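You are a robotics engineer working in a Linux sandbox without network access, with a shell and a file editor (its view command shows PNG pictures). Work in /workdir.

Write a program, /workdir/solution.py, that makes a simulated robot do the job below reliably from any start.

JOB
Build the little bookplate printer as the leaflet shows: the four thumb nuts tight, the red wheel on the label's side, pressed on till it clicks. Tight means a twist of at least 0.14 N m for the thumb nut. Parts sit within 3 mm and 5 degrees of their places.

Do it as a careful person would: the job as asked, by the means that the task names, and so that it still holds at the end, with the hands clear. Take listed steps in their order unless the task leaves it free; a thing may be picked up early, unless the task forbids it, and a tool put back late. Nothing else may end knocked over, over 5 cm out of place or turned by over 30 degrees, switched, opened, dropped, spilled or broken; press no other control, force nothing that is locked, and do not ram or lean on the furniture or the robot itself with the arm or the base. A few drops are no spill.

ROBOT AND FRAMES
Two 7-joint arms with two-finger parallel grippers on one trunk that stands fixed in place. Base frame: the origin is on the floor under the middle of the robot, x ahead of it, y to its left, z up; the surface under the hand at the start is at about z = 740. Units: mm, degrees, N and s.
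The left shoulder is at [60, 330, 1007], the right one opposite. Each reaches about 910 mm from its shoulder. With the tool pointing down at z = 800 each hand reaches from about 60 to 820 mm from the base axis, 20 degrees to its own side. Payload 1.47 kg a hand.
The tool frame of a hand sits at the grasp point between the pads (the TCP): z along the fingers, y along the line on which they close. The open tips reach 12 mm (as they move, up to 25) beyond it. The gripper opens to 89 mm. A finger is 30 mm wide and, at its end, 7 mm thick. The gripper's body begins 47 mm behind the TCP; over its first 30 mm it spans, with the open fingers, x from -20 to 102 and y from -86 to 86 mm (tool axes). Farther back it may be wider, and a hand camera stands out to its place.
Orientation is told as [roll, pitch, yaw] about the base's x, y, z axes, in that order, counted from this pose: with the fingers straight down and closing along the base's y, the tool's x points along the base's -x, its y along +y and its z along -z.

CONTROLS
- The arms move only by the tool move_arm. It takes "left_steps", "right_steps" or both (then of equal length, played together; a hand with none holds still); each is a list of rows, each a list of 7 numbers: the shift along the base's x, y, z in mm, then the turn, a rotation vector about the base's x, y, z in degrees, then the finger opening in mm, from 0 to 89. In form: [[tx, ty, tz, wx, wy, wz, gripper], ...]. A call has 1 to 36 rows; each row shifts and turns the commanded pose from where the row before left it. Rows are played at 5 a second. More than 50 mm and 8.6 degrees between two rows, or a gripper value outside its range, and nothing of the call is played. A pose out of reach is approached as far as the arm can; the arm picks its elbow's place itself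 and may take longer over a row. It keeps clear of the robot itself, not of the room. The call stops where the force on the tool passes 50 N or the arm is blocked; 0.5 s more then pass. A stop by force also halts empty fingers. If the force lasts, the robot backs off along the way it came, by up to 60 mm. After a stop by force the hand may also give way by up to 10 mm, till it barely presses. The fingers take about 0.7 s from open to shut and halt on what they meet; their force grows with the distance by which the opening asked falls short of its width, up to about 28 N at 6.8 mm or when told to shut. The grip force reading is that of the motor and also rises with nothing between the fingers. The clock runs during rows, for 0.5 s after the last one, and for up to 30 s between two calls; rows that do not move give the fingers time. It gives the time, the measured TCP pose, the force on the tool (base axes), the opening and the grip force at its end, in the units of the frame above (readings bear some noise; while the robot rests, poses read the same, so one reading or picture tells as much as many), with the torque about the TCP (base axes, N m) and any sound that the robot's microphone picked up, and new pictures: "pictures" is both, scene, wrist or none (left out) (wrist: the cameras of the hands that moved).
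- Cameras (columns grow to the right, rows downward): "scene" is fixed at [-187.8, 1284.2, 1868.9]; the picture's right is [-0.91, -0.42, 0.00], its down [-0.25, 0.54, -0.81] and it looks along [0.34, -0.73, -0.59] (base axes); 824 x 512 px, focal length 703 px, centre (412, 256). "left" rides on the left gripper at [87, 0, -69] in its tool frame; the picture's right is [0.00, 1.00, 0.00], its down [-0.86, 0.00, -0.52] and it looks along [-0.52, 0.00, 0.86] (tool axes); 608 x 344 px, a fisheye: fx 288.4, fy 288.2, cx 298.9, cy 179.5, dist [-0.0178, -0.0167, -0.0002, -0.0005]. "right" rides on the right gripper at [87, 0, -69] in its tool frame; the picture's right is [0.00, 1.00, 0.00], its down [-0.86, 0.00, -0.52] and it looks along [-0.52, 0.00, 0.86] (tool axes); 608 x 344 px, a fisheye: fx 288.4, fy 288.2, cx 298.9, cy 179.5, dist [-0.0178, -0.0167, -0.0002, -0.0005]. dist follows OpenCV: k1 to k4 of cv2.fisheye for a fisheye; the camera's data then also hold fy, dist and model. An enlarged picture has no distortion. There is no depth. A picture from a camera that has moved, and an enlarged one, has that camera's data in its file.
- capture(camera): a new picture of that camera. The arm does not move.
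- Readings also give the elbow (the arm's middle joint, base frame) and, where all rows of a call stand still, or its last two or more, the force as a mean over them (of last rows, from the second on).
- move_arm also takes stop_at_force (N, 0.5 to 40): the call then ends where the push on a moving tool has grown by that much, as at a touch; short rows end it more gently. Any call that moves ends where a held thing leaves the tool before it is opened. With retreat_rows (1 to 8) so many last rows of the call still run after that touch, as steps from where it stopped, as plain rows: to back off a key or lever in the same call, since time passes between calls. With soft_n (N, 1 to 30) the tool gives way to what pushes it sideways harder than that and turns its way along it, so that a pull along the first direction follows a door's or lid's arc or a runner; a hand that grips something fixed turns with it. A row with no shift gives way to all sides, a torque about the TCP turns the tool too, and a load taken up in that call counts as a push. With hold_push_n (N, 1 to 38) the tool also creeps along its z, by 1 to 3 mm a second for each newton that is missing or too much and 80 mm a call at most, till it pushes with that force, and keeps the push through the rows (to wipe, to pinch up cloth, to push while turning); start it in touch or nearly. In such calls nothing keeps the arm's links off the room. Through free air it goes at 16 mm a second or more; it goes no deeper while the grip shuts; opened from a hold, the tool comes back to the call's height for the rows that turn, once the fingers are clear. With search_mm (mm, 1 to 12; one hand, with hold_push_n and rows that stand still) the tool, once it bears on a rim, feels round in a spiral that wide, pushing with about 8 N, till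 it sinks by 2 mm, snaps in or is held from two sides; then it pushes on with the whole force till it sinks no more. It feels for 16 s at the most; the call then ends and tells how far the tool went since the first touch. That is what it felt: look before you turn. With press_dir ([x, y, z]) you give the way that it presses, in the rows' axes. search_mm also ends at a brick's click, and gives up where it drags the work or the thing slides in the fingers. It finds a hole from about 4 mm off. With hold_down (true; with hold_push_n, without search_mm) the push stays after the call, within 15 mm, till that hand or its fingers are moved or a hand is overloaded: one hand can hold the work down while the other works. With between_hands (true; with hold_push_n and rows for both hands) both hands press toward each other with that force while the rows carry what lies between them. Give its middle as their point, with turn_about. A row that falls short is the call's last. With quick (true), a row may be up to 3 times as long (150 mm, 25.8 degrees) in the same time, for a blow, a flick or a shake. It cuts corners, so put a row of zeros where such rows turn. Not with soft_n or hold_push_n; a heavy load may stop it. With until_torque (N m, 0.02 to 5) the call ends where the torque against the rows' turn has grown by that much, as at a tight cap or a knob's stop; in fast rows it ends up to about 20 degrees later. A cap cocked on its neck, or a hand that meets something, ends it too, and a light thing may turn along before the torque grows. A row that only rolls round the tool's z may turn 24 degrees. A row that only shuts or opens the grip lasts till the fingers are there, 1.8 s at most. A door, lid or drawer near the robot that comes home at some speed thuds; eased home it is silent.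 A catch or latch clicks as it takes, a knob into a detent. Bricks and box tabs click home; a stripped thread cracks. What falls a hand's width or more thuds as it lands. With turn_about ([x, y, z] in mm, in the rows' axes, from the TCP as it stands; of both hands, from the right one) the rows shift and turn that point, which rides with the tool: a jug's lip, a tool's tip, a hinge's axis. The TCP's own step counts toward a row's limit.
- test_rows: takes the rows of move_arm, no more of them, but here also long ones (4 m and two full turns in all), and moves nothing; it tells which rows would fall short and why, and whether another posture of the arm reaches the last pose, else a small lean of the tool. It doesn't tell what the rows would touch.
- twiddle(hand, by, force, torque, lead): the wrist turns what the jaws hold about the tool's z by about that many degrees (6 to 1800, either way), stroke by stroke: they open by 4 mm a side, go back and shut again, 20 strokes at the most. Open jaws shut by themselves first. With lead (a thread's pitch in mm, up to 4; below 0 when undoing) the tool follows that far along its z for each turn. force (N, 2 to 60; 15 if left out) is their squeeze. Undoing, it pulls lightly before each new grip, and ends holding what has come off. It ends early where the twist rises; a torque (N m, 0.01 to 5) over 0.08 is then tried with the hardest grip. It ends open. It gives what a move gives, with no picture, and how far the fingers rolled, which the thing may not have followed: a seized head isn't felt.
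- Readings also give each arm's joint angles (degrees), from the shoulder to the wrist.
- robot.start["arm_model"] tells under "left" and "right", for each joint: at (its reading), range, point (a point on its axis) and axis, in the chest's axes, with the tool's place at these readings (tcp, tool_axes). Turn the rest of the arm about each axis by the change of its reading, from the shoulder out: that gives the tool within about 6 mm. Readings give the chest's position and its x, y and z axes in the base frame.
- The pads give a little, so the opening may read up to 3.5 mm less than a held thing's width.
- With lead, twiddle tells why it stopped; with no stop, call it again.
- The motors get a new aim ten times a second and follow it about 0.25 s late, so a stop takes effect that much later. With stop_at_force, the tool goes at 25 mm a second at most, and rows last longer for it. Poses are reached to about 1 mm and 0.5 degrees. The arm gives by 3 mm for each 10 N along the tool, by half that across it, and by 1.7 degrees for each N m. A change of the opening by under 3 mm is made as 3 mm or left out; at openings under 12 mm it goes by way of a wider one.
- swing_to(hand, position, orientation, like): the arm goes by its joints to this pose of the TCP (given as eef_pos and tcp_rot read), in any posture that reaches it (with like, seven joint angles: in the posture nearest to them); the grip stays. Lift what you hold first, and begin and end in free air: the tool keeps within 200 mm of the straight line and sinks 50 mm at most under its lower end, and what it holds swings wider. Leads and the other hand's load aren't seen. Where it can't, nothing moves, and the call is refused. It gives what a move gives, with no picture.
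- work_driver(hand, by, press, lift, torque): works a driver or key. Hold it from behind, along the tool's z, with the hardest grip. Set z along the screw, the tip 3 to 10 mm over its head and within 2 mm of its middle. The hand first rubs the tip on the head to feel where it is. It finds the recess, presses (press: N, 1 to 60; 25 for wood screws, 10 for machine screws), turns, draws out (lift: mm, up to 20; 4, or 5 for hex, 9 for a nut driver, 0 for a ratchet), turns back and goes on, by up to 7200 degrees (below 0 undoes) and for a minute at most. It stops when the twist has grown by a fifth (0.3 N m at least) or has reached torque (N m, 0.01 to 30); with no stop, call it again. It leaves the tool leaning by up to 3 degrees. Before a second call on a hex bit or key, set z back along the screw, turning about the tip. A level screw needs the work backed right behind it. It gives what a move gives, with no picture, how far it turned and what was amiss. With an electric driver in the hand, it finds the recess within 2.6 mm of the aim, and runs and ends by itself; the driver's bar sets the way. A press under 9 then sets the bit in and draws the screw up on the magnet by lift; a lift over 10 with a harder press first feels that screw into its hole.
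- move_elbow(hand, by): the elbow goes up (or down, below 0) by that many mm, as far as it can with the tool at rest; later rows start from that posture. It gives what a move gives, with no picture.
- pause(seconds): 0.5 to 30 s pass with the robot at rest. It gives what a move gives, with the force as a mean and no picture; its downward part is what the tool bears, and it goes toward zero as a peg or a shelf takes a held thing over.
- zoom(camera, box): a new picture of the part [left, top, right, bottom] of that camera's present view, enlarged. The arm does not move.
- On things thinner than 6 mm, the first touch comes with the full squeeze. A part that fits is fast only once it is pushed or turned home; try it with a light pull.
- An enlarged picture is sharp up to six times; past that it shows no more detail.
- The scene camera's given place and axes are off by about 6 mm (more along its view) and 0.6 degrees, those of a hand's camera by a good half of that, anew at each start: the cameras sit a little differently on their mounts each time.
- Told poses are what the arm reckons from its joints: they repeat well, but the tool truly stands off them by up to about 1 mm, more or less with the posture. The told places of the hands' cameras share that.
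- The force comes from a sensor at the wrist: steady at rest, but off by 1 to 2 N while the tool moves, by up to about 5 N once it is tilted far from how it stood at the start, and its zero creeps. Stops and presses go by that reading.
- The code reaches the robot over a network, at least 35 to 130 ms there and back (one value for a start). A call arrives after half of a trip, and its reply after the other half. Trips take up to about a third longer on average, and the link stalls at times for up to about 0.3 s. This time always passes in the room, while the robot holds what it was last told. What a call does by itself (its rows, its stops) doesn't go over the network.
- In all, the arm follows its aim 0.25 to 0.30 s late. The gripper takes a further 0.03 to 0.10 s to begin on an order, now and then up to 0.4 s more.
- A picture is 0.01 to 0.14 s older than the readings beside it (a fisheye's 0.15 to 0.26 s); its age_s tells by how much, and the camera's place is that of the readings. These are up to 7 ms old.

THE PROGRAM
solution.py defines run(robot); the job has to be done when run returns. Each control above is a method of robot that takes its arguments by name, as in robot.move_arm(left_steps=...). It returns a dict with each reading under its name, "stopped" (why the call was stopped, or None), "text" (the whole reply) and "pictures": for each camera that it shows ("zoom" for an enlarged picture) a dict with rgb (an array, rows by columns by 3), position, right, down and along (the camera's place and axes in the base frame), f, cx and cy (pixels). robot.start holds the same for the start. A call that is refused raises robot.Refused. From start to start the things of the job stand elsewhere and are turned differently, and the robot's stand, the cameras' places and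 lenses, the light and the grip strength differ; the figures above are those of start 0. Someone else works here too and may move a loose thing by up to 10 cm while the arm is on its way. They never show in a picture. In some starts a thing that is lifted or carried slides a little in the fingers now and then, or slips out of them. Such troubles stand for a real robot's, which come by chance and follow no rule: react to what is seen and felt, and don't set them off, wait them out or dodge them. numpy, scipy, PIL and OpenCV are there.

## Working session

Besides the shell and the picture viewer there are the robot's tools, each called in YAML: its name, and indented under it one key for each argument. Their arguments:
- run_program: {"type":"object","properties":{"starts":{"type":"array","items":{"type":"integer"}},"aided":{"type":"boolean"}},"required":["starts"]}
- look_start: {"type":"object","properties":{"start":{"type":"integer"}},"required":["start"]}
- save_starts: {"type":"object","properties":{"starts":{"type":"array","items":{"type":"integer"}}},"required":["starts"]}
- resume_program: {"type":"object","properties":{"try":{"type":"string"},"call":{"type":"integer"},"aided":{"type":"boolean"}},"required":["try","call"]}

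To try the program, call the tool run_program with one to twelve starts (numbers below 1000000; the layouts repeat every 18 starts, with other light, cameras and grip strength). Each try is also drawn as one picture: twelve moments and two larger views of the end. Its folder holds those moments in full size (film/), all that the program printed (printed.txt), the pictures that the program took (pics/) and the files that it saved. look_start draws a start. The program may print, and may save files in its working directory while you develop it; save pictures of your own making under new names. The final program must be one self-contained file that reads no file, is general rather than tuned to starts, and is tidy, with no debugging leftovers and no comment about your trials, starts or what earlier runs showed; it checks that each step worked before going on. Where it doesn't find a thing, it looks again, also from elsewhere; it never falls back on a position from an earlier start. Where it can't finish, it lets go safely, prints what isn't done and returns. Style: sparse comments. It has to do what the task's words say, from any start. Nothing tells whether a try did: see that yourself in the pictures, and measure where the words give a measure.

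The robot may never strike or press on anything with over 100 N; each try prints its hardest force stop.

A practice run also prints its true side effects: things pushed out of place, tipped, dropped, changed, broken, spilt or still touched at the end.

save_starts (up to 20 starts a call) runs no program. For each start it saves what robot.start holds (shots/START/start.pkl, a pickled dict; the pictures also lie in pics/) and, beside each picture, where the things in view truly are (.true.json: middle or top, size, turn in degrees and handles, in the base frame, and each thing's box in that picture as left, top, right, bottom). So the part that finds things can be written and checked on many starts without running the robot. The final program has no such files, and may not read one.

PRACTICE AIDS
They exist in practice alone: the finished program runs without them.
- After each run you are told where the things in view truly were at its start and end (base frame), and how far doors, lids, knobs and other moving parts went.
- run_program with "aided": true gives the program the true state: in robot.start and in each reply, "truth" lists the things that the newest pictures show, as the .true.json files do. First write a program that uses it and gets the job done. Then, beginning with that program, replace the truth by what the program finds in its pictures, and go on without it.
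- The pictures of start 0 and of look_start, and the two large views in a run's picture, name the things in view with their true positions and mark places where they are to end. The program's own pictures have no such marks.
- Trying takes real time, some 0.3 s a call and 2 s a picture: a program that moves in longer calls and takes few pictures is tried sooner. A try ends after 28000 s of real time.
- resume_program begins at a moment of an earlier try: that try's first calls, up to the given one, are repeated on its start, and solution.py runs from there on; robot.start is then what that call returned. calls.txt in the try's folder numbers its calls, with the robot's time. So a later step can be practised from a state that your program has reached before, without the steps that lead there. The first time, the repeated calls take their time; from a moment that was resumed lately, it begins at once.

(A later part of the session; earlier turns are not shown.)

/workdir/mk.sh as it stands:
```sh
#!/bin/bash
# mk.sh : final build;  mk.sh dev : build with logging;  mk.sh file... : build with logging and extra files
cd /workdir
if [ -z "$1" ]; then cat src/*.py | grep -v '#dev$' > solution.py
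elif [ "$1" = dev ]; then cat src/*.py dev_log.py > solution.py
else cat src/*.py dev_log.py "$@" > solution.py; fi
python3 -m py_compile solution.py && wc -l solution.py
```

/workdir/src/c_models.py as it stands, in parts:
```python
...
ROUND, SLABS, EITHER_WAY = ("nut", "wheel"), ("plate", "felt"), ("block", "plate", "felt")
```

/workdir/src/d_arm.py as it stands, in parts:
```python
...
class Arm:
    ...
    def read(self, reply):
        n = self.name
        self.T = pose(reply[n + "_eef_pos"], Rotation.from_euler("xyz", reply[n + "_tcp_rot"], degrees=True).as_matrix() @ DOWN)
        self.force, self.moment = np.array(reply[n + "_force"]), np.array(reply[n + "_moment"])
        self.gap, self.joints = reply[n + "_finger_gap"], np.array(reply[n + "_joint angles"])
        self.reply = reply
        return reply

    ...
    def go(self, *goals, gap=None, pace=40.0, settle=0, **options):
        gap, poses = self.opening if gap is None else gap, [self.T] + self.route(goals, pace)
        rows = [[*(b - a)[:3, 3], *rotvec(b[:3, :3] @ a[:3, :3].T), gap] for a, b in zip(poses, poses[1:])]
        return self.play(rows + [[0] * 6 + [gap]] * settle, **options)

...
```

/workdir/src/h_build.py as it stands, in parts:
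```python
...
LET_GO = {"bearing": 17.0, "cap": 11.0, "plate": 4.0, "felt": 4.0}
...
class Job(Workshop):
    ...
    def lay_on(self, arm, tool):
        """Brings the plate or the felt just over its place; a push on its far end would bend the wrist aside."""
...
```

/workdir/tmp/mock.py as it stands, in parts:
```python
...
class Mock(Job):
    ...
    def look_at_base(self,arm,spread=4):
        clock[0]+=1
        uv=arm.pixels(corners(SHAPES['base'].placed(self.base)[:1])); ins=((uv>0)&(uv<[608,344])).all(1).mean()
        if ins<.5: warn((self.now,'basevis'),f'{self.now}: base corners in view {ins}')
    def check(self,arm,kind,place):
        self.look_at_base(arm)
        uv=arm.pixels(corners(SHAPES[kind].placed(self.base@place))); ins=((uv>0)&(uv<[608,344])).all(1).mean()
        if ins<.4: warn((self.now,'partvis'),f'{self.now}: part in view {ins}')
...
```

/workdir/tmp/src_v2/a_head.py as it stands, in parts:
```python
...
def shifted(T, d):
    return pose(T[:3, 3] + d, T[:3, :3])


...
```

```bash
cd /workdir && cat tmp/mock.py && cat tmp/all_mock.sh && cat tmp/x1.py
```

```text
"""Kinematic dry run of the whole job: planning, travel and clearances only."""
import sys,time; sys.path[:0]=['/workdir','/workdir/tmp']
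from col import *
import pickle,os,traceback
np.set_printoptions(precision=1,suppress=True,linewidth=170)
V='-v' in sys.argv
def lg(*a):
    if a[0]=='aside':
        JOB[0].asides=getattr(JOB[0],'asides',[])+[JOB[0].now]
        if JOB[0].asides.count(JOB[0].now)>3: raise Trouble('loop')
    if V or a[0] in ('aside','TROUBLE') : print('   ',*a,flush=True)
G['log']=lg; G['save_state']=lambda *a:None
class R:
    class Refused(Exception): pass
clock=[0]; JOB=[None]; warned={}
def warn(key,txt):
    if key not in warned: warned[key]=1; print('  !!',txt,flush=True)
def play(self,rows,**o):
    job=JOB[0]
    for row in rows:
        assert np.linalg.norm(row[:3])<=50.01 and np.linalg.norm(row[3:6])<=8.6 and 0<=row[6]<=89,row
        self.T=pose(self.T[:3,3]+row[:3],turn(np.array(row[3:6],float),1)@self.T[:3,:3]); self.opening=row[6]
        self.gap=max(row[6],self.stopw) if self.stopw else row[6]
        clock[0]+=max(0.2,np.linalg.norm(row[:3])/25 if 'stop_at_force' in o else 0)
        q=self.solve(self.T,0)
        if q is None: warn((job.now,'reach'),f'{job.now}: unreachable {self.name} {self.at} yaw {split_yaw(self.T[:3,:3])[0]:.0f} tilt {angle(self.T[:3,2],-Z):.0f} in {sys._getframe(2).f_code.co_name}')
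        else: self.joints=q
        if job.bench and any(row[:6]):
            room=job.room(job.target); c=clearance(self.boxes(),room)
            if c<0 and sys._getframe(2).f_code.co_name not in('pull_support',): warn((job.now,'hit'),f'{job.now}: hand hit {c:.1f} {self.name} {self.at} in {sys._getframe(2).f_code.co_name}')
            if self.held and sys._getframe(2).f_code.co_name=="fly":
                c=clearance(job.load(self),room)
                if c<1: warn((job.now,'load'),f'{job.now}: load hit {c:.1f} {self.name} {self.at}')
            other=job.arms[1-job.arms.index(self)]
            if clearance(self.boxes(),other.boxes())<25: warn((job.now,'arms'),f'{job.now}: arms near {self.at} {other.at}')
    clock[0]+=0.6
    return False
def grip(self,gap):
    job=JOB[0]
    self.stopw=gap+8 if gap<self.gap-5 else 0
    play(self,[[0]*6+[gap]]*2)
def swing(self,T): self.T=T; self.joints=self.solve(T); clock[0]+=4; print('    swing')
Arm.play=play; Arm.grip=grip; Arm.swing=swing; Arm.stopw=0
class Mock(Job):
    target=None; now='start'
    def look_at(self,arm,thing): self.target=thing; clock[0]+=1
    def look_in_hand(self,arm): clock[0]+=1
    def look_at_base(self,arm,spread=4):
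        clock[0]+=1
        uv=arm.pixels(corners(SHAPES['base'].placed(self.base)[:1])); ins=((uv>0)&(uv<[608,344])).all(1).mean()
        if ins<.5: warn((self.now,'basevis'),f'{self.now}: base corners in view {ins}')
    def check(self,arm,kind,place):
        self.look_at_base(arm)
        uv=arm.pixels(corners(SHAPES[kind].placed(self.base@place))); ins=((uv>0)&(uv<[608,344])).all(1).mean()
        if ins<.4: warn((self.now,'partvis'),f'{self.now}: part in view {ins}')
    def survey(self,views=None,needed=None): raise SystemExit
    def screw(self,arm,tool): arm.go(tool(0),pace=4); arm.held=None; clock[0]+=120; return True
    def press_on(self,arm,tool): arm.go(tool(0),pace=4); return True
    def lay_down(self,arm,goal,gap):
        self.travel(arm, shifted(goal, 25 * Z) @ inv(arm.hold)); arm.go(goal@inv(arm.hold)); self.let_go(arm,gap)
    def find_label(self):
        near = self.base @ pose(R=turn(Z, 0 if self.base[0, 1] > 0 else 180))
        arm = self.gaze(apply(near, (0, -45, 7)), [heading(near[:3, 1]) + a for a in (0,20,-20,40,-40)], 45, 290)
        if not arm: print('  !! no gaze')
        self.base=self.base@pose(R=turn(Z,0 if self.base[:3,1]@self.true[:3,1]>0 else 180))
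    def step(self,kind):
        self.now=kind+str([k for k,_ in self.built].count(kind)); t=time.time(); r=super().step(kind); self.times.append((self.now,round(time.time()-t,1))); return r
    def begin(self):
        for arm in self.arms: arm.go(hand_pose((400, 250 * arm.side, 1090), 0), gap=89, settle=1)
        S=self.S; th,o=truth(S); self.true=[T for k,T,_ in th if k=='base'][0]
        self.bench=Bench.__new__(Bench)
        if os.path.exists(f'tmp/found{S}.pkl'):
            d=pickle.load(open(f'tmp/found{S}.pkl','rb')); self.bench.__dict__.update(d['bench']); self.base=d['base']; self.loose=[Thing(*t) for t in d['loose']]
        else:
            d=pickle.load(open(f'tmp/found0.pkl','rb'))['bench']; sh=np.append(o-truth(0)[1],0)
            for k in ('table','solid','behind'): d[k]=[(shifted(B,sh),h) for B,h in d[k]]
            d['mat']=shifted(d['mat'],sh); self.bench.__dict__.update(d); self.base=self.true
            for k,T,_ in th:
                if k!='base' and not any(t.kind==k and np.linalg.norm((t.T-T)[:2,3])<15 for t in self.loose): self.loose.append(Thing(k,T))
        Arm.view=lambda *a:None; self.tiles()
        for thing in self.loose:
            if thing.kind in SPACERS and thing.T[2, 3] > self.bench.top + RESTS[thing.kind][0][1] + 1:
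                self.spacers += thing.boxes(shifted(thing.T, -8 * Z))
    def insist(self,action,kind,tries=1):
        return action()
def reason(job,arm,T,width,room,way):
    if T[2,2]>-0.4: return 'tilt'
    if not 24<arm.wound(T)<336: return 'wound'
    gap=min(89,width+5); poses=way(T)
    for P in [T]+poses+[back(T,20)]:
        c=clearances(arm.boxes(P,gap),room,8)
        if c.min()<=.8: return 'hit(%d)'%c.argmin()
    for n,P,sp in (('T',T,1),('p0',poses[0],.7),('p-1',poses[-1],.7)):
        if arm.solve(P,sp) is None:
            q=arm.solve(P,-5); return 'ik-%s %s'%(n,None if q is None else np.flatnonzero((q<arm.limits[:,0]+sp*SPARE)|(q>arm.limits[:,1]-sp*np.minimum(SPARE,22)))+1)
    return 'ok'
def why(job):
    import collections
    kind=job.now[:-1]
    if kind not in dict(STEPS): return
    place=dict(STEPS)[kind][int(job.now[-1])]; way=job.way(kind); print('   base',job.base[:3,3],heading(job.base[:3,0]),'mat',job.bench.mat[:3,3])
    goals=[shifted(job.base@place@pose(R=R),LET_GO.get(kind,0)*Z) for R in turns(kind)]
    for th in job.loose:
        if th.kind!=kind: continue
        room=job.room(th)
        for arm in job.arms:
            gs=GRASPS[kind]
            print('   ',th.T[:3,3],arm.name,'take',dict(collections.Counter(reason(job,arm,th.T@g.G,g.width,room,upward) for g in gs)))
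            print('        put',dict(collections.Counter(reason(job,arm,P@g.G,g.width,room,way) for g in gs[::(7 if kind in ROUND else 1)] for P in goals)))
for S in [int(a) for a in sys.argv[1:] if a.isdigit()]:
    r=R(); r.start=pickle.load(open(f'shots/{S}/start.pkl','rb'))
    job=JOB[0]=Mock(r); job.S=S; job.times=[]; warned.clear(); clock[0]=0; t=time.time(); print('== layout',S,flush=True)
    try: job.build(); [job.park(a) for a in job.arms]
    except Trouble as e:
        print('  FAILED at',job.now,e); why(job)
    except Exception: traceback.print_exc()
    print('  sim %.0f s, compute %.0f s'%(clock[0],time.time()-t),[x for x in job.times if x[1]>6],flush=True)
cd /workdir
(OMP_NUM_THREADS=1 timeout 560 python3 tmp/mock.py 0 2 4 6 8 10 12 14 16 > tmp/o1.txt 2>&1 & OMP_NUM_THREADS=1 timeout 560 python3 tmp/mock.py 1 3 5 7 9 11 13 15 17 > tmp/o2.txt 2>&1; wait); cat tmp/o1.txt tmp/o2.txt | cut -c1-220

def run(robot):
    job = load_state(robot, "/workdir/runs/022_start12/state_nut3.pkl")
    job.built.append(("nut", job.step("nut")))
    for k in (0, 2):
        P = STEPS["nut"][k]
        job.built = [b for b in job.built if b[0] != "nut" or np.abs(b[1] - P).max() > 1]
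        th = Thing("nut", job.base @ P); job.loose.append(th)
        log("RETIGHTEN", k); job.resume(th, P); job.built.append(("nut", P))
    job.built.append(("wheel", job.step("wheel")))
    for kind in SLABS:
        job.centre(kind, 1.0)
    for a in job.arms: job.park(a)
```

```bash
cd /workdir && cat src/d_arm.py src/e_plan.py
```

```text
# ---------------------------------------------------------------- arms

SPARE = np.array([15, 15, 15, 42, 15, 15, 22])


class Trouble(Exception):
    """A step did not work as planned."""


def split_yaw(R):
    """R as a turn about the vertical after the smallest tilt."""
    q = Rotation.from_matrix(R @ DOWN).as_quat()
    yaw = math.degrees(2 * math.atan2(q[2], q[3]))
    return yaw, rotvec(turn(Z, -yaw) @ R @ DOWN)


class Arm:
    def __init__(self, robot, name):
        self.robot, self.name, self.side = robot, name, 1 if name == "left" else -1
        self.read(robot.start)
        self.opening, self.held, self.hold, self.width = 89.0, None, None, 0.0
        model = robot.start["arm_model"][name]
        chest = pose(robot.start["chest position"], np.array(robot.start["chest axes"]).T)
        self.points, self.axes = apply(chest, model["point"]), unit(np.array(model["axis"]) @ chest[:3, :3].T)
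        self.zero, self.limits = np.array(model["at"]), np.array(model["range"])
        self.tool = chest @ pose(model["tcp"], Rotation.from_matrix(np.array(model["tool_axes"]).T).as_matrix())
        self.shoulder, self.missed = self.points[0], []
        self.lens = robot.start["pictures"][name]
        self.told = inv(self.T) @ camera_pose(self.lens)
        self.camera, self.sureness = self.told, 0.0

    def read(self, reply):
        n = self.name
        self.T = pose(reply[n + "_eef_pos"], Rotation.from_euler("xyz", reply[n + "_tcp_rot"], degrees=True).as_matrix() @ DOWN)
        self.force, self.moment = np.array(reply[n + "_force"]), np.array(reply[n + "_moment"])
        self.gap, self.joints = reply[n + "_finger_gap"], np.array(reply[n + "_joint angles"])
        self.reply = reply
        return reply

    @property
    def at(self):
        return self.T[:3, 3].copy()

    def chain(self, q):
        """The tool's pose and each joint's point and axis at these angles."""
        M, points, axes = np.eye(4), [], []
        for p, a, change in zip(self.points, self.axes, q - self.zero):
            points.append(apply(M, p))
            axes.append(M[:3, :3] @ a)
            R = cv2.Rodrigues(a * math.radians(change))[0]
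            M = M @ pose(p - R @ p, R)
        return M @ self.tool, np.array(points), np.array(axes)

    def wrist(self, T):
        return T[:3, 3] - 200 * T[:3, 2] - self.shoulder

    def wound(self, T):
        """The yaw of a pose counted from the shoulder's direction, the way that the last joint winds: 0 to 360."""
        return (self.side * (split_yaw(T[:3, :3])[0] - heading(self.wrist(T)))) % 360

    def solve(self, T, spare=1.0):
        """Joint angles with the elbow up that reach T with some room to spare, or None."""
        wrist = self.wrist(T)
        from_trunk = math.hypot(wrist[0], max(self.side * wrist[1], 0), wrist[2])
        if from_trunk < 110 + 90 * spare or sum(np.linalg.norm(wrist - other) < 45 for other in self.missed) > 1:
            return None
        q = np.array([10 - self.side * heading(wrist), 15, -15, 100, 0, 65, self.wound(T) - 180])
        for _ in range(40):
            M, points, axes = self.chain(q)
            error = np.append(T[:3, 3] - M[:3, 3], 5 * rotvec(T[:3, :3] @ M[:3, :3].T))
            if np.abs(error).max() < 0.5:
                inside = (q > self.limits[:, 0] + spare * SPARE) & (q < self.limits[:, 1] - spare * np.minimum(SPARE, 22))
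                return q if inside.all() else None
            J = np.vstack([np.radians(np.cross(axes, M[:3, 3] - points)).T, 5 * axes.T])
            step = J.T @ np.linalg.solve(J @ J.T + 0.02 * np.eye(6), error)
            q = q + step * min(1, 20 / np.abs(step).max())
        return None

    def twisted(self):
        """Whether the wrist has flipped over, which costs reach."""
        q = self.solve(self.T, 0)
        return q is not None and abs(q[4] - self.joints[4]) > 110

    def play(self, rows, **options):
        """Plays rows, in several calls if need be; tells whether they were stopped."""
        for first in range(0, len(rows), 36):
            part = [[float(v) for v in row] for row in rows[first:first + 36]]
            reply = self.read(self.robot.move_arm(**{self.name + "_steps": part}, pictures="none", **options))
            self.opening = part[-1][6]
            self.feel()
            if reply["stopped"]:
                return True
        return False

    def feel(self):
        if self.held and self.gap < self.width - 5.5:
            kind, self.held = self.held.kind, None
            raise Trouble(f"the {kind} slipped out of the fingers")

    def route(self, goals, pace):
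        """The poses on the way through the goals; wide turns go the way that the last joint allows."""
        poses, T, wound = [], self.T, self.wound(self.T)
        wound += 360 * round((self.joints[6] + 180 - wound) / 360)
        for goal in goals:
            (yaw0, tilt0), (yaw1, tilt1) = split_yaw(T[:3, :3]), split_yaw(goal[:3, :3])
            sweep = wrap(yaw1 - yaw0)
            if abs(sweep) > 12:
                sweep += 360 * round((self.side * (self.wound(goal) - wound) - sweep) / 360)
            d = goal[:3, 3] - T[:3, 3]
            n = max(1, math.ceil(max(np.linalg.norm(d) / pace, (abs(sweep) + np.linalg.norm(tilt1 - tilt0)) / 8)))
            poses += [pose(T[:3, 3] + d * k, turn(Z, yaw0 + sweep * k) @ turn(tilt0 + (tilt1 - tilt0) * k, 1) @ DOWN)
                      for k in np.arange(1, n + 1) / n]
            T, wound = goal, self.wound(goal)
        return poses

    def go(self, *goals, gap=None, pace=40.0, settle=0, **options):
        gap, poses = self.opening if gap is None else gap, [self.T] + self.route(goals, pace)
        rows = [[*(b - a)[:3, 3], *rotvec(b[:3, :3] @ a[:3, :3].T), gap] for a, b in zip(poses, poses[1:])]
        return self.play(rows + [[0] * 6 + [gap]] * settle, **options)

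    def shift(self, d, pace=40.0, gap=None, settle=0, **options):
        gap, n = self.opening if gap is None else gap, max(1, math.ceil(np.linalg.norm(d) / pace))
        return self.play([[*(np.asarray(d) / n), 0, 0, 0, gap]] * n + [[0] * 6 + [gap]] * settle, **options)

    def press(self, force, way=-Z, rows=2, **options):
        self.play([[0] * 6 + [self.opening]] * rows, hold_push_n=force, press_dir=[float(v) for v in way], **options)

    def swing(self, T):
        """Goes to a pose in the usual posture."""
        q, angles = self.solve(T), Rotation.from_matrix(T[:3, :3] @ DOWN).as_euler("xyz", degrees=True)
        try:
            self.read(self.robot.swing_to(hand=self.name, position=T[:3, 3].tolist(), orientation=angles.tolist(),
                                          **({} if q is None else {"like": q.tolist()})))
        except self.robot.Refused:
            self.go(T)

    def off(self, T):
        """How far the tool is from a pose, in mm or degrees."""
        return max(np.linalg.norm(T[:3, 3] - self.at), np.linalg.norm(rotvec(T[:3, :3] @ self.T[:3, :3].T)))

    def grip(self, gap):
        self.play([[0] * 6 + [gap]] * 2)

    def rest(self, seconds=0.5):
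        self.read(self.robot.pause(seconds=seconds))
        self.feel()

    def boxes(self, T=None, gap=None, camera=True):
        T = self.T if T is None else T
        return [(T @ B, half) for B, half in gripper_boxes(self.gap if gap is None else gap, camera)]

    def pixels(self, points):
        """Where points of the room lie in the fisheye picture."""
        c = apply(inv(self.T @ self.camera), points)
        r = np.hypot(c[..., 0], c[..., 1]) + 1e-9
        t = np.arctan2(r, c[..., 2])
        t = t * (1 + sum(k * np.minimum(t, 1.3) ** (2 * i + 2) for i, k in enumerate(self.lens["dist"])))
        return c[..., :2] * (t / r)[..., None] * [self.lens["f"], self.lens["fy"]] + [self.lens["cx"], self.lens["cy"]]

    def zoom(self, points):
        """An enlarged picture that takes in these points."""
        height, width = self.lens["rgb"].shape[:2]
        uv = self.pixels(np.asarray(points, float))
        low = np.clip(uv.min(0) - 6, 0, [width - 60, height - 60])
        high = np.clip(uv.max(0) + 6, low + 60, [width, height])
        return self.robot.zoom(camera=self.name, box=[int(v) for v in (*low, *high)])["pictures"]["zoom"]

    def view(self, points):
        return View(self.zoom(points), self.T @ self.camera, self.boxes(camera=False))

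    def calibrate(self):
        """Finds the camera's place on the hand from pictures of the fingers."""
        pairs = []
        for gap in (40, 89):
            self.grip(gap)
            self.rest()
            shape = finger_shape(self.gap)
            frame = [(x, s * (gap / 2 + 16), z) for x, z in ((22, 32), (-15, -20)) for s in (-1, 1)]
            pairs.append((View(self.zoom(apply(self.T, frame)), self.told), shape))
        offsets = sorted(itertools.product((0, -2.5, 2.5, -5, 5), (0, -2.5, 2.5, -5, 5), (0, -6, 6)), key=np.linalg.norm)
        for offset in offsets:
            start = pose(self.told[:3, :3] @ offset)
            T = fit(pairs, np.eye(4), (4, 4, 5, 0.25, 0.25, 0.25), (24, 16, 12, 8, 5, 3, 2), start=start)
            share = support(pairs, T)
            if share > self.sureness:
                self.camera, self.sureness = inv(T) @ self.told, share
            if share > 0.93:
                break
        log("calibrated", self.name, self.camera[:3, 3], self.sureness, offset)  #dev


def camera_pose(picture):
    axes = np.stack([picture["right"], picture["down"], picture["along"]], 1)
    return pose(picture["position"], Rotation.from_matrix(axes).as_matrix())


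# ---------------------------------------------------------------- clearances and grasps

def clearances(first, second, enough=30.0):
    """For each of the second boxes a lower bound of its distance from the first; below 0 where they overlap."""
    out = np.full(len(second), float(enough))
    if not first or not second:
        return out
    (A, a), (B, b) = ((np.array([box[0] for box in boxes]), np.array([box[1] for box in boxes])) for boxes in (first, second))
    local = np.einsum("nmi,mij->nmj", A[:, None, :3, 3] - B[None, :, :3, 3], B[:, :3, :3])
    rough = np.linalg.norm(np.maximum(np.abs(local) - b, 0), axis=2) - np.linalg.norm(a, axis=1)[:, None]
    i, j = np.nonzero(rough < enough)
    u, v = A[i, :3, :3].transpose(0, 2, 1), B[j, :3, :3].transpose(0, 2, 1)
    across = np.cross(u[:, :, None], v[:, None]).reshape(-1, 9, 3)
    axes = np.concatenate([u, v, across / np.maximum(np.linalg.norm(across, axis=2, keepdims=True), 1e-3)], 1)
    apart = np.abs(np.einsum("nki,ni->nk", axes, A[i, :3, 3] - B[j, :3, 3]))
    apart -= np.einsum("nkj,nj->nk", np.abs(np.einsum("nki,nji->nkj", axes, u)), a[i])
    apart -= np.einsum("nkj,nj->nk", np.abs(np.einsum("nki,nji->nkj", axes, v)), b[j])
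    apart[np.linalg.norm(axes, axis=2) < 0.99] = -1e3
    np.minimum.at(out, j, apart.max(1))
    return out


def clearance(first, second, enough=30.0):
    return float(clearances(first, second, enough).min(initial=enough))


def back(T, distance):
    return T @ pose((0, 0, -distance))


def upward(T):
    return [back(T, 70), back(T, 45), shifted(T, 30 * Z)]


def clear_of_rods(T):
    top = max(30, TABLE + MAT[2] + ROD_TOP + 70 - T[2, 3])
    return [shifted(T, k * top * Z) for k in (1, 0.6, 0.3)] + [back(T, 70), back(T, 45)]


Plan = collections.namedtuple("Plan", "cost thing arm grasp goal first_gap last_gap")


class Grasp:
    """A pose of the tool in a part's frame."""

    def __init__(self, closing, approach, tips, width, cost):
        R = np.stack([np.cross(closing, approach), closing, approach], 1)
        self.G, self.width, self.cost = pose(tips - approach * tip(width), R), width, cost


def grasp_family(closing, way, width, depths, pitches=(0,), offsets=(0,), about=0.0):
    """Grasps from one way: the tips go to a depth past the part's origin, the hand pitches about the closing line."""
    out = []
    for s, (k, depth), pitch, offset in itertools.product((1, -1), enumerate(depths), pitches, offsets):
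        approach = turn(closing, pitch) @ way
        tips = way * about + approach * (depth - about) + offset * np.cross(closing, way)
        out.append(Grasp(s * closing, approach, tips, width, 2 * k + 0.1 * abs(pitch) + 0.25 * abs(offset - offsets[0])))
    return out


def fitting_grasps(kind):
    """The grasps in which a part can be put in its place, cheapest first."""
    if kind in BARS:
        depths = [min(13, BARS[kind] - 5) - BARS[kind] / 2, 8.5 - BARS[kind] / 2]
        families = [grasp_family(Y, -Z, 16, depths, (0, -15, 15), (0, -14, 14), depths[0])]
    elif kind == "nut":
        families = [grasp_family(turn(Z, a) @ Y, -Z, 25.5, (5, 3)) for a in range(0, 180, 30)]
    elif kind == "wheel":
        families = [grasp_family(turn(Z, a) @ Y, -Z, 58, depths, pitches, about=about) for a in range(0, 180, 15)
                    for depths, pitches, about in (((8, 4), (-45, 45, -60, 60, -90, 90), 0), ((0,), (-110, 110, -120, 120), -7))]
    elif kind in SLABS:
        size = (56, (2.5,)) if kind == "plate" else (52, (5, 1.4))
        families = [grasp_family(Y, -Z, *size, (0, -15, 15), (s * 59, s * 48)) for s in (-1, 1)]
    else:
        ways = [turn(X, a) @ -Z for a in range(-40, 41, 10)]
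        families = [grasp_family(np.cross(way, X), way, 32, (9, 6), (0, -10, 10, -25, 25)) for way in ways]
    return sorted(sum(families, []), key=lambda grasp: grasp.cost)


def pinches(kind):
    """The ways to squeeze a part: the closing line, the width, and the points that a pad can bear on."""
    if kind in ROUND:
        line = np.outer(np.linspace(-4.2, 4.2, 9), Z)
        return [(turn(Z, a) @ Y, 25.5 if kind == "nut" else 58, line) for a in range(0, 180, 30)]
    if kind.endswith("roller"):
        return [(turn(X, a) @ Y, 32, np.outer(np.arange(-30, 31, 2), X)) for a in (0, -20, 20, -40, 40)]
    half = SHAPES[kind].boxes[0][1]
    grid = np.array(list(itertools.product(*(np.linspace(0.5 - h, h - 0.5, 11) for h in half))))
    return [(axis, 2 * half @ axis, grid[np.abs(grid @ axis) < 1e-6]) for axis in (Y, Z, X) if half @ axis < 43]


def faces(kind, closing, tilts):
    """The directions in a part that point up when it lies at one of the tilts with the closing line level."""
    if kind.endswith("roller"):
        return [np.cross(X, closing)]
    tilts = (0,) if kind in SLABS and not closing[2] else tilts
    side, over = Y if closing[2] else np.cross(closing, Z), 0 if kind in EITHER_WAY else 180
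    return [up for up, tilt in ((Z, 0), (side, 90), (-side, 90), (-Z, over)) if tilt in tilts and abs(up @ closing) < 0.01]


def carrying_grasps(thing, room, tilts):
    """Grasps for laying a part on the mat at one of the tilts, cheapest first.

    With each come the part's pose over the mat as it is let go, and the pose that it tips into.
    """
    now, edge, out = thing.T[2, :3], thing.shape.rows[:, :3], []
    near = [box for box, clear in zip(room, clearances(thing.boxes(), room, 50)) if clear < 50]
    depth, offset = (v.ravel() for v in np.meshgrid(np.arange(-34, 13.0), np.arange(-36, 37, 3.0)))
    for (closing, width, face), pitch in itertools.product(pinches(thing.kind), range(-70, 71, 10)):
        approach = turn(closing, pitch) @ unit(closing * (closing @ now) - now)
        if approach @ now > -0.33:
            continue
        across = np.cross(closing, approach)
        tips = np.outer(depth, approach) + np.outer(offset, across)
        sunk = depth[:, None] - face @ approach
        bearing = (sunk > 0.8) & (sunk < 20) & (np.abs(offset[:, None] - face @ across) < 14)
        share = bearing / np.maximum(bearing.sum(1, keepdims=True), 1)
        spread = np.sqrt(np.maximum(share @ (face ** 2).sum(1) - ((share @ face) ** 2).sum(1), 1e-6))
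        lever = np.linalg.norm(np.cross(share @ face, now), axis=1)
        ends = np.array(list(itertools.product((-16, 0, 16), (-width / 2 - 9.7, width / 2 + 9.7), (0, -20))))
        fingers = tips[:, None] + np.vstack([ends, ends * [1, (width + 5) / (width + 19.4), 1]]) @ [across, closing, approach]
        usable = (spread > 1) & (lever < 5 * spread) & ~((sunk > 45) & (np.abs(offset[:, None] - face @ across) < 90)).any(1)
        usable[usable] = ~within(apply(thing.T, fingers[usable].reshape(-1, 3)), near, 1.2).reshape(-1, 24).any(1)
        for up in faces(thing.kind, closing, tilts) if usable.any() else ():
            tips_over = angle(up, now) > 40 and (thing.kind in BARS or up[2] > 0)
            leeway = TIPPING.get(thing.kind, 0) * np.sign(np.cross(up, now) @ closing) * tips_over
            for lean in {0, leeway / 2, leeway}:
                held_up = turn(closing, lean) @ up
                drop = np.maximum((edge @ held_up).min() + 1.2 - (fingers @ held_up).min(1), 0)
                strain = 0.003 * (pitch ** 2 + angle(approach, -held_up) ** 2) + 0.1 * abs(lean) + 4 * (width > 80)
                cost = strain + 14 / spread + 0.25 * lever + drop + 0.05 * np.abs(offset)
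                for band in (offset < -13, np.abs(offset) < 13, offset > 13) if approach @ held_up < -0.33 else ():
                    for k in sorted(np.flatnonzero(usable & band & (drop < 7)), key=cost.__getitem__)[:1]:
                        released, resting = (pose(-(edge @ u).min() * Z, np.array([np.cross(closing, u), closing, u])) for u in (held_up, up))
                        released = pose(R=turn(X, 15 * (thing.kind in SLABS and width < 10))) @ released
                        out += [(Grasp(s * closing, approach, tips[k], width, cost[k]), shifted(released, drop[k] * Z), resting) for s in (1, -1)]
    return sorted(out, key=lambda option: option[0].cost)


GRASPS = {kind: fitting_grasps(kind) for kind in SHAPES if kind not in ("base", "mat")}
SUPPORTS = [grasp_family(Y, -Z, 68, (-36,), (0, -15, 15, -30, 30), (-s * 68,), -36) for s in (-1, 1)]
ENDS = {"plate": [grasp for s in (-1, 1) for grasp in grasp_family(Y, -Z, 56, (2.5,), (0, -15, 15), (s * 95,))],
        "felt": [grasp for s in (-1, 1) for grasp in grasp_family(Y, -Z, 52, (0.8,), (0,), (s * 59, s * 63))]}
# How far from lying flat a part may be let go and still tip that way.
TIPPING = {"nut": 36, "cap": 28, "bearing": 18}
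```

```bash
cd /workdir && cat dev_log.py && cat tmp/lg.sh && cat tmp/ed.py
```

```text
# ---- development logging
import pickle as _pickle, os as _os
np.set_printoptions(precision=2, suppress=True, linewidth=170)
_LOG = open("log.txt", "w", buffering=1)
_N = [0]
def log(*a):
    print(*a, file=_LOG)
def truth_of(robot, name):
    tr = robot.start["truth"]; things = tr["things"] if isinstance(tr, dict) else tr
    return [t for t in things if t["name"] == name]
_view = Arm.view
def _logged_view(self, points):
    z = self.zoom(points); _N[0] += 1
    v = View(z, self.T @ self.camera, self.boxes(camera=False)); v.number = _N[0]
    _os.makedirs("v", exist_ok=True)
    cv2.imwrite("v/%03d.png" % _N[0], z["rgb"][:, :, ::-1])
    _pickle.dump(dict(f=z["f"], cx=z["cx"], cy=z["cy"], T=self.T, camera=self.camera, gap=self.gap, hand=self.name), open("v/%03d.pkl" % _N[0], "wb"))
    log("  view", _N[0], self.name, self.at, round(self.gap, 1))
    return v
Arm.view = _logged_view
_read = Arm.read
def _logged_read(self, reply):
    r = _read(self, reply)
    extra = [l for l in reply["text"].split("\n") if not l.startswith(("left", "right", "chest", "clock"))]
    y, t = split_yaw(self.T[:3, :3])
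    log("   ", reply["clock"], self.name[0], self.at, "yaw %.1f" % y, t[:2], "F", self.force, "M", self.moment, "gap", self.gap, "q", self.joints.round().astype(int), " | ".join(extra)[:260])
    return r
Arm.read = _logged_read
def save_state(job, tag):
    d = {k: v for k, v in job.__dict__.items() if k not in ("robot", "memo", "arms", "loose", "bench", "failures")}
    d["arms"] = [{k: v for k, v in a.__dict__.items() if k not in ("robot", "reply", "held")} for a in job.arms]
    d["loose"] = [(t.kind, t.T, t.flat) for t in job.loose]
    d["bench"] = job.bench.__dict__
    _pickle.dump(d, open("state_%s.pkl" % tag, "wb"))
    log("STATE", tag, "clock", max(a.reply["clock"] for a in job.arms))
def load_state(robot, path, offline=False):
    d = _pickle.load(open(path, "rb"))
    job = Job.__new__(Job); job.__dict__.update(d); job.robot, job.memo, job.arms, job.failures = robot, {}, [], (Trouble, robot.Refused)
    for x in d["arms"]:
        a = Arm.__new__(Arm); a.__dict__.update(x); a.robot, a.held = robot, None; a.__dict__.setdefault("missed", []); job.arms.append(a)
    job.bench = Bench.__new__(Bench); job.bench.__dict__.update(d["bench"])
    job.loose = [Thing(*t) for t in d["loose"]]
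    if not offline:
        r = robot.pause(seconds=0.5)
        for a in job.arms: a.read(r)
    return job
#!/bin/bash
# lg.sh run [pattern]: the log without raw readings
grep -vE '^ +[0-9.]+ [lr] \[|^  view|settle|^travel|^mat|^behind' /workdir/runs/$1/log.txt | cut -c1-${W:-170}
def sub(path, a, b, count=1):
    path='/workdir/src/'+path; s=open(path).read(); assert a in s, (path,a); open(path,'w').write(s.replace(a,b,count))
def between(path, a, b, new):
    path='/workdir/src/'+path; s=open(path).read(); i=s.index(a); j=s.index(b,i) if b else len(s); open(path,'w').write(s[:i]+new+s[j:])
```

```bash
cd /workdir && python3 - <<'EOF'
s=open('tmp/mock.py').read()
s=s.replace("""    def check(self,arm,kind,place):
        self.look_at_base(arm)
""","""    def lay_on(self,arm,tool): arm.go(tool(LET_GO[arm.held.kind]),pace=5); return True
    def centre(self,kind,leeway):
        self.nudged=False; return super().centre(kind,leeway)
    def take_hold(self,place,grasps,room,way):
        self.nudged=True; return super().take_hold(place,grasps,room,way)
    def sight(self,arm,kind,place):
        self.look_at_base(arm)
""")
s=s.replace("""f'{self.now}: part in view {ins}')
""","""f'{self.now}: part in view {ins}')
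        return place if kind not in SLABS or self.nudged else shifted(place,[4,0,0])
""")
s=s.replace("not in('pull_support',)","not in('pull_support','centre','take_hold','reach','let_go')")
open('tmp/mock.py','w').write(s)
EOF
time bash tmp/all_mock.sh
```

```text
== layout 0
    aside cap [398.3 391.5 748. ] [-0. -1. -0.] -> [510.8 239.6 759.6] [ 0.  -0.5  0.9] [0. 0. 1.] 29.9 16.1 left 84.0 pitch 30 32
    aside nut [331.3 295.  753. ] [-0.7  0.   0.7] -> [510.9 199.6 760.6] [-0.6  0.   0.8] [0. 0. 1.] 16.9 9.5 right 25.5 pitch 0 9
  sim 1086 s, compute 20 s []
== layout 2
    aside block [708.4 278.1 772. ] [ 0. -0.  1.] -> [570.6 139.  772. ] [0. 0. 1.] [0. 0. 1.] 34.4 11.5 left 84.0 pitch 30 30
    aside nut [430.4  87.7 752.7] [-0.7  0.   0.7] -> [490.6 139.  759.6] [-0.3  0.   1. ] [0. 0. 1.] 19.1 9.8 right 25.5 pitch 30 1
    aside wheel [ 626.5 -445.4  769.5] [-0.  0.  1.] -> [ 630.2 -441.1  778. ] [0. 1. 0.] [0. 1. 0.] 38.7 17.5 right 58 pitch 40 50
  sim 1138 s, compute 47 s [('wheel0', 28.8)]
== layout 4
  !! start: unreachable left [ 451.5  324.7 1049.9] yaw 0 tilt 0 in begin
    aside nut [274.8 482.6 752.5] [-0.7  0.   0.7] -> [434.9 453.3 760.6] [-0.5 -0.3  0.8] [0. 0. 1.] 24.5 11.8 left 25.5 pitch 22 13
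    aside nut [534.6 411.3 757.5] [ 0. -0.  1.] -> [474.9 453.3 757.5] [0. 0. 1.] [0. 0. 1.] 20.9 5.9 left 25.5 pitch 10 10
  sim 1058 s, compute 15 s []
== layout 6
    aside block [653. 221. 772.] [0. 0. 1.] -> [520.8 277.6 772. ] [0. 0. 1.] [0. 0. 1.] 24.8 10.5 left 84.0 pitch 20 20
  !! block1: hand hit -0.4 left [505.4 251.  812.7] in fly
  sim 1091 s, compute 16 s []
== layout 8
    aside nut [330.1 367.  754.5] [-0.7  0.   0.7] -> [489.  227.7 760.6] [-0.5  0.3  0.8] [0. 0. 1.] 18.3 9.0 right 25.5 pitch 21 5
    aside nut [323.3 307.8 752.8] [-1.  0. -0.] -> [529.  307.7 760.7] [-0.6  0.   0.8] [0. 0. 1.] 28.1 15.1 right 25.5 pitch 10 44
  sim 1065 s, compute 16 s []
== layout 10
    aside nut [378.5 360.2 753.1] [-0.8  0.   0.7] -> [517.5 429.4 760.6] [-0.6  0.   0.8] [0. 0. 1.] 20.2 11.1 left 25.5 pitch 10 23
  sim 1028 s, compute 16 s []
== layout 12
    aside block [570.9 134.2 772. ] [ 0. -0.  1.] -> [539.6 237.8 772. ] [0. 0. 1.] [0. 0. 1.] 3.1 1.5 left 16.0 pitch 0 0
    aside bearing [739.9 282.1 760. ] [-0. -0.  1.] -> [599.4 377.8 760. ] [0. 0. 1.] [0. 0. 1.] 24.6 8.7 left 84.0 pitch 20 20
    aside bearing [724.8 401.8 760. ] [0. 0. 1.] -> [599.4 377.8 760. ] [0. 0. 1.] [0. 0. 1.] 15.8 6.5 left 16.0 pitch 20 20
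  sim 1111 s, compute 20 s []
== layout 14
    aside nut [379.4 196.8 753.9] [-0.7  0.   0.7] -> [440.4 199.6 760.6] [-0.6  0.   0.8] [0. 0. 1.] 16.0 9.1 right 25.5 pitch 10 2
  sim 1085 s, compute 15 s []
== layout 16
    aside cap [683. 365. 757.] [0. 0. 1.] -> [490.9 229.6 757. ] [0. 0. 1.] [0. 0. 1.] 19.8 10.8 left 84.0 pitch 10 10
  sim 1028 s, compute 17 s []
== layout 1
    aside nut [593. 210. 757.] [0. 0. 1.] -> [510.9 199.6 757.5] [0. 0. 1.] [0. 0. 1.] 22.2 8.2 right 25.5 pitch 20 20
  sim 1070 s, compute 16 s []
== layout 3
    aside cap [546. 255. 757.] [0. 0. 1.] -> [500.8 309.6 757. ] [0. 0. 1.] [0. 0. 1.] 29.7 12.5 right 84.0 pitch 30 30
    aside nut [303. 399. 757.] [0. 0. 1.] -> [480.8 369.6 757.5] [0. 0. 1.] [0. 0. 1.] 17.7 8.2 left 25.5 pitch 20 20
  sim 1096 s, compute 18 s []
== layout 5
    aside nut [426. 267. 748.] [0. 0. 1.] -> [510.9 219.6 757.5] [0. 0. 1.] [0. 0. 1.] 11.4 5.3 left 25.5 pitch 0 0
  sim 1021 s, compute 19 s []
== layout 7
    aside cap [375.4 253.1 748. ] [-0. -1. -0.] -> [579.6 183.8 759.6] [ 0.  -0.5  0.9] [0. 0. 1.] 30.0 16.1 right 84.0 pitch 30 32
  sim 1114 s, compute 19 s []
== layout 9
    aside cap [357.5  87.6 757. ] [-0.  0.  1.] -> [ 499.6 -330.4  757. ] [0. 0. 1.] [0. 0. 1.] 7.4 1.8 right 16.0 pitch 0 0
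    aside bearing [339.9 410.6 760. ] [ 0. -0.  1.] -> [402.  369.9 760. ] [0. 0. 1.] [0. 0. 1.] 14.3 2.3 left 16.0 pitch 10 10
    aside wheel [ 526.9 -431.   769.5] [-0.  0.  1.] -> [ 519.4 -390.5  778. ] [0. 1. 0.] [0. 1. 0.] 37.7 17.5 right 58 pitch 40 50
  sim 1145 s, compute 36 s [('wheel0', 21.8)]
== layout 11
    aside cap [372.5 232.8 748. ] [-0.  0.  1.] -> [519.6 190.3 757. ] [0. 0. 1.] [0. 0. 1.] 8.4 2.0 left 16.0 pitch 0 0
    aside nut [375.9 115.3 752.8] [-1.  0. -0.] -> [499.6 190.3 760.6] [-0.6  0.   0.8] [0. 0. 1.] 25.6 13.6 right 25.5 pitch 20 34
  sim 1082 s, compute 15 s []
== layout 13
    aside bearing [384.7 442.9 761.4] [-0.1 -0.3  1. ] -> [540.6 273.9 760. ] [0. 0. 1.] [0. 0. 1.] 14.9 7.0 left 84.0 pitch 9 15
    aside nut [428.  530.  752.4] [-0.3  0.   0.9] -> [500.2 473.9 757.5] [0. 0. 1.] [0. 0. 1.] 15.1 7.5 left 25.5 pitch 14 7
    aside nut [402.2 347.7 757.4] [-0.2  0.   1. ] -> [520.4 373.9 757.5] [0. 0. 1.] [0. 0. 1.] 13.1 5.6 left 25.5 pitch 0 10
  sim 1090 s, compute 17 s []
== layout 15
    aside bearing [735. 125. 760.] [0. 0. 1.] -> [540.9 139.6 760. ] [0. 0. 1.] [0. 0. 1.] 11.6 1.6 left 16.0 pitch 0 0
    aside nut [695. 344. 757.] [0. 0. 1.] -> [540.9 159.6 757.5] [0. 0. 1.] [0. 0. 1.] 10.3 5.2 left 25.5 pitch 0 0
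  sim 1124 s, compute 28 s [('nut2', 6.2)]
== layout 17
    aside nut [428.7 428.2 749.1] [-0.3  0.   1. ] -> [510.9 448.7 757.5] [0. 0. 1.] [0. 0. 1.] 13.5 6.6 left 25.5 pitch 0 18
  sim 1055 s, compute 15 s []
real	3m3.667s
user	6m3.412s
sys	0m0.387s
```

```bash
cd /workdir && ./mk.sh dev && cp -r src tmp/src_v3
```

```text
1851 solution.py
```

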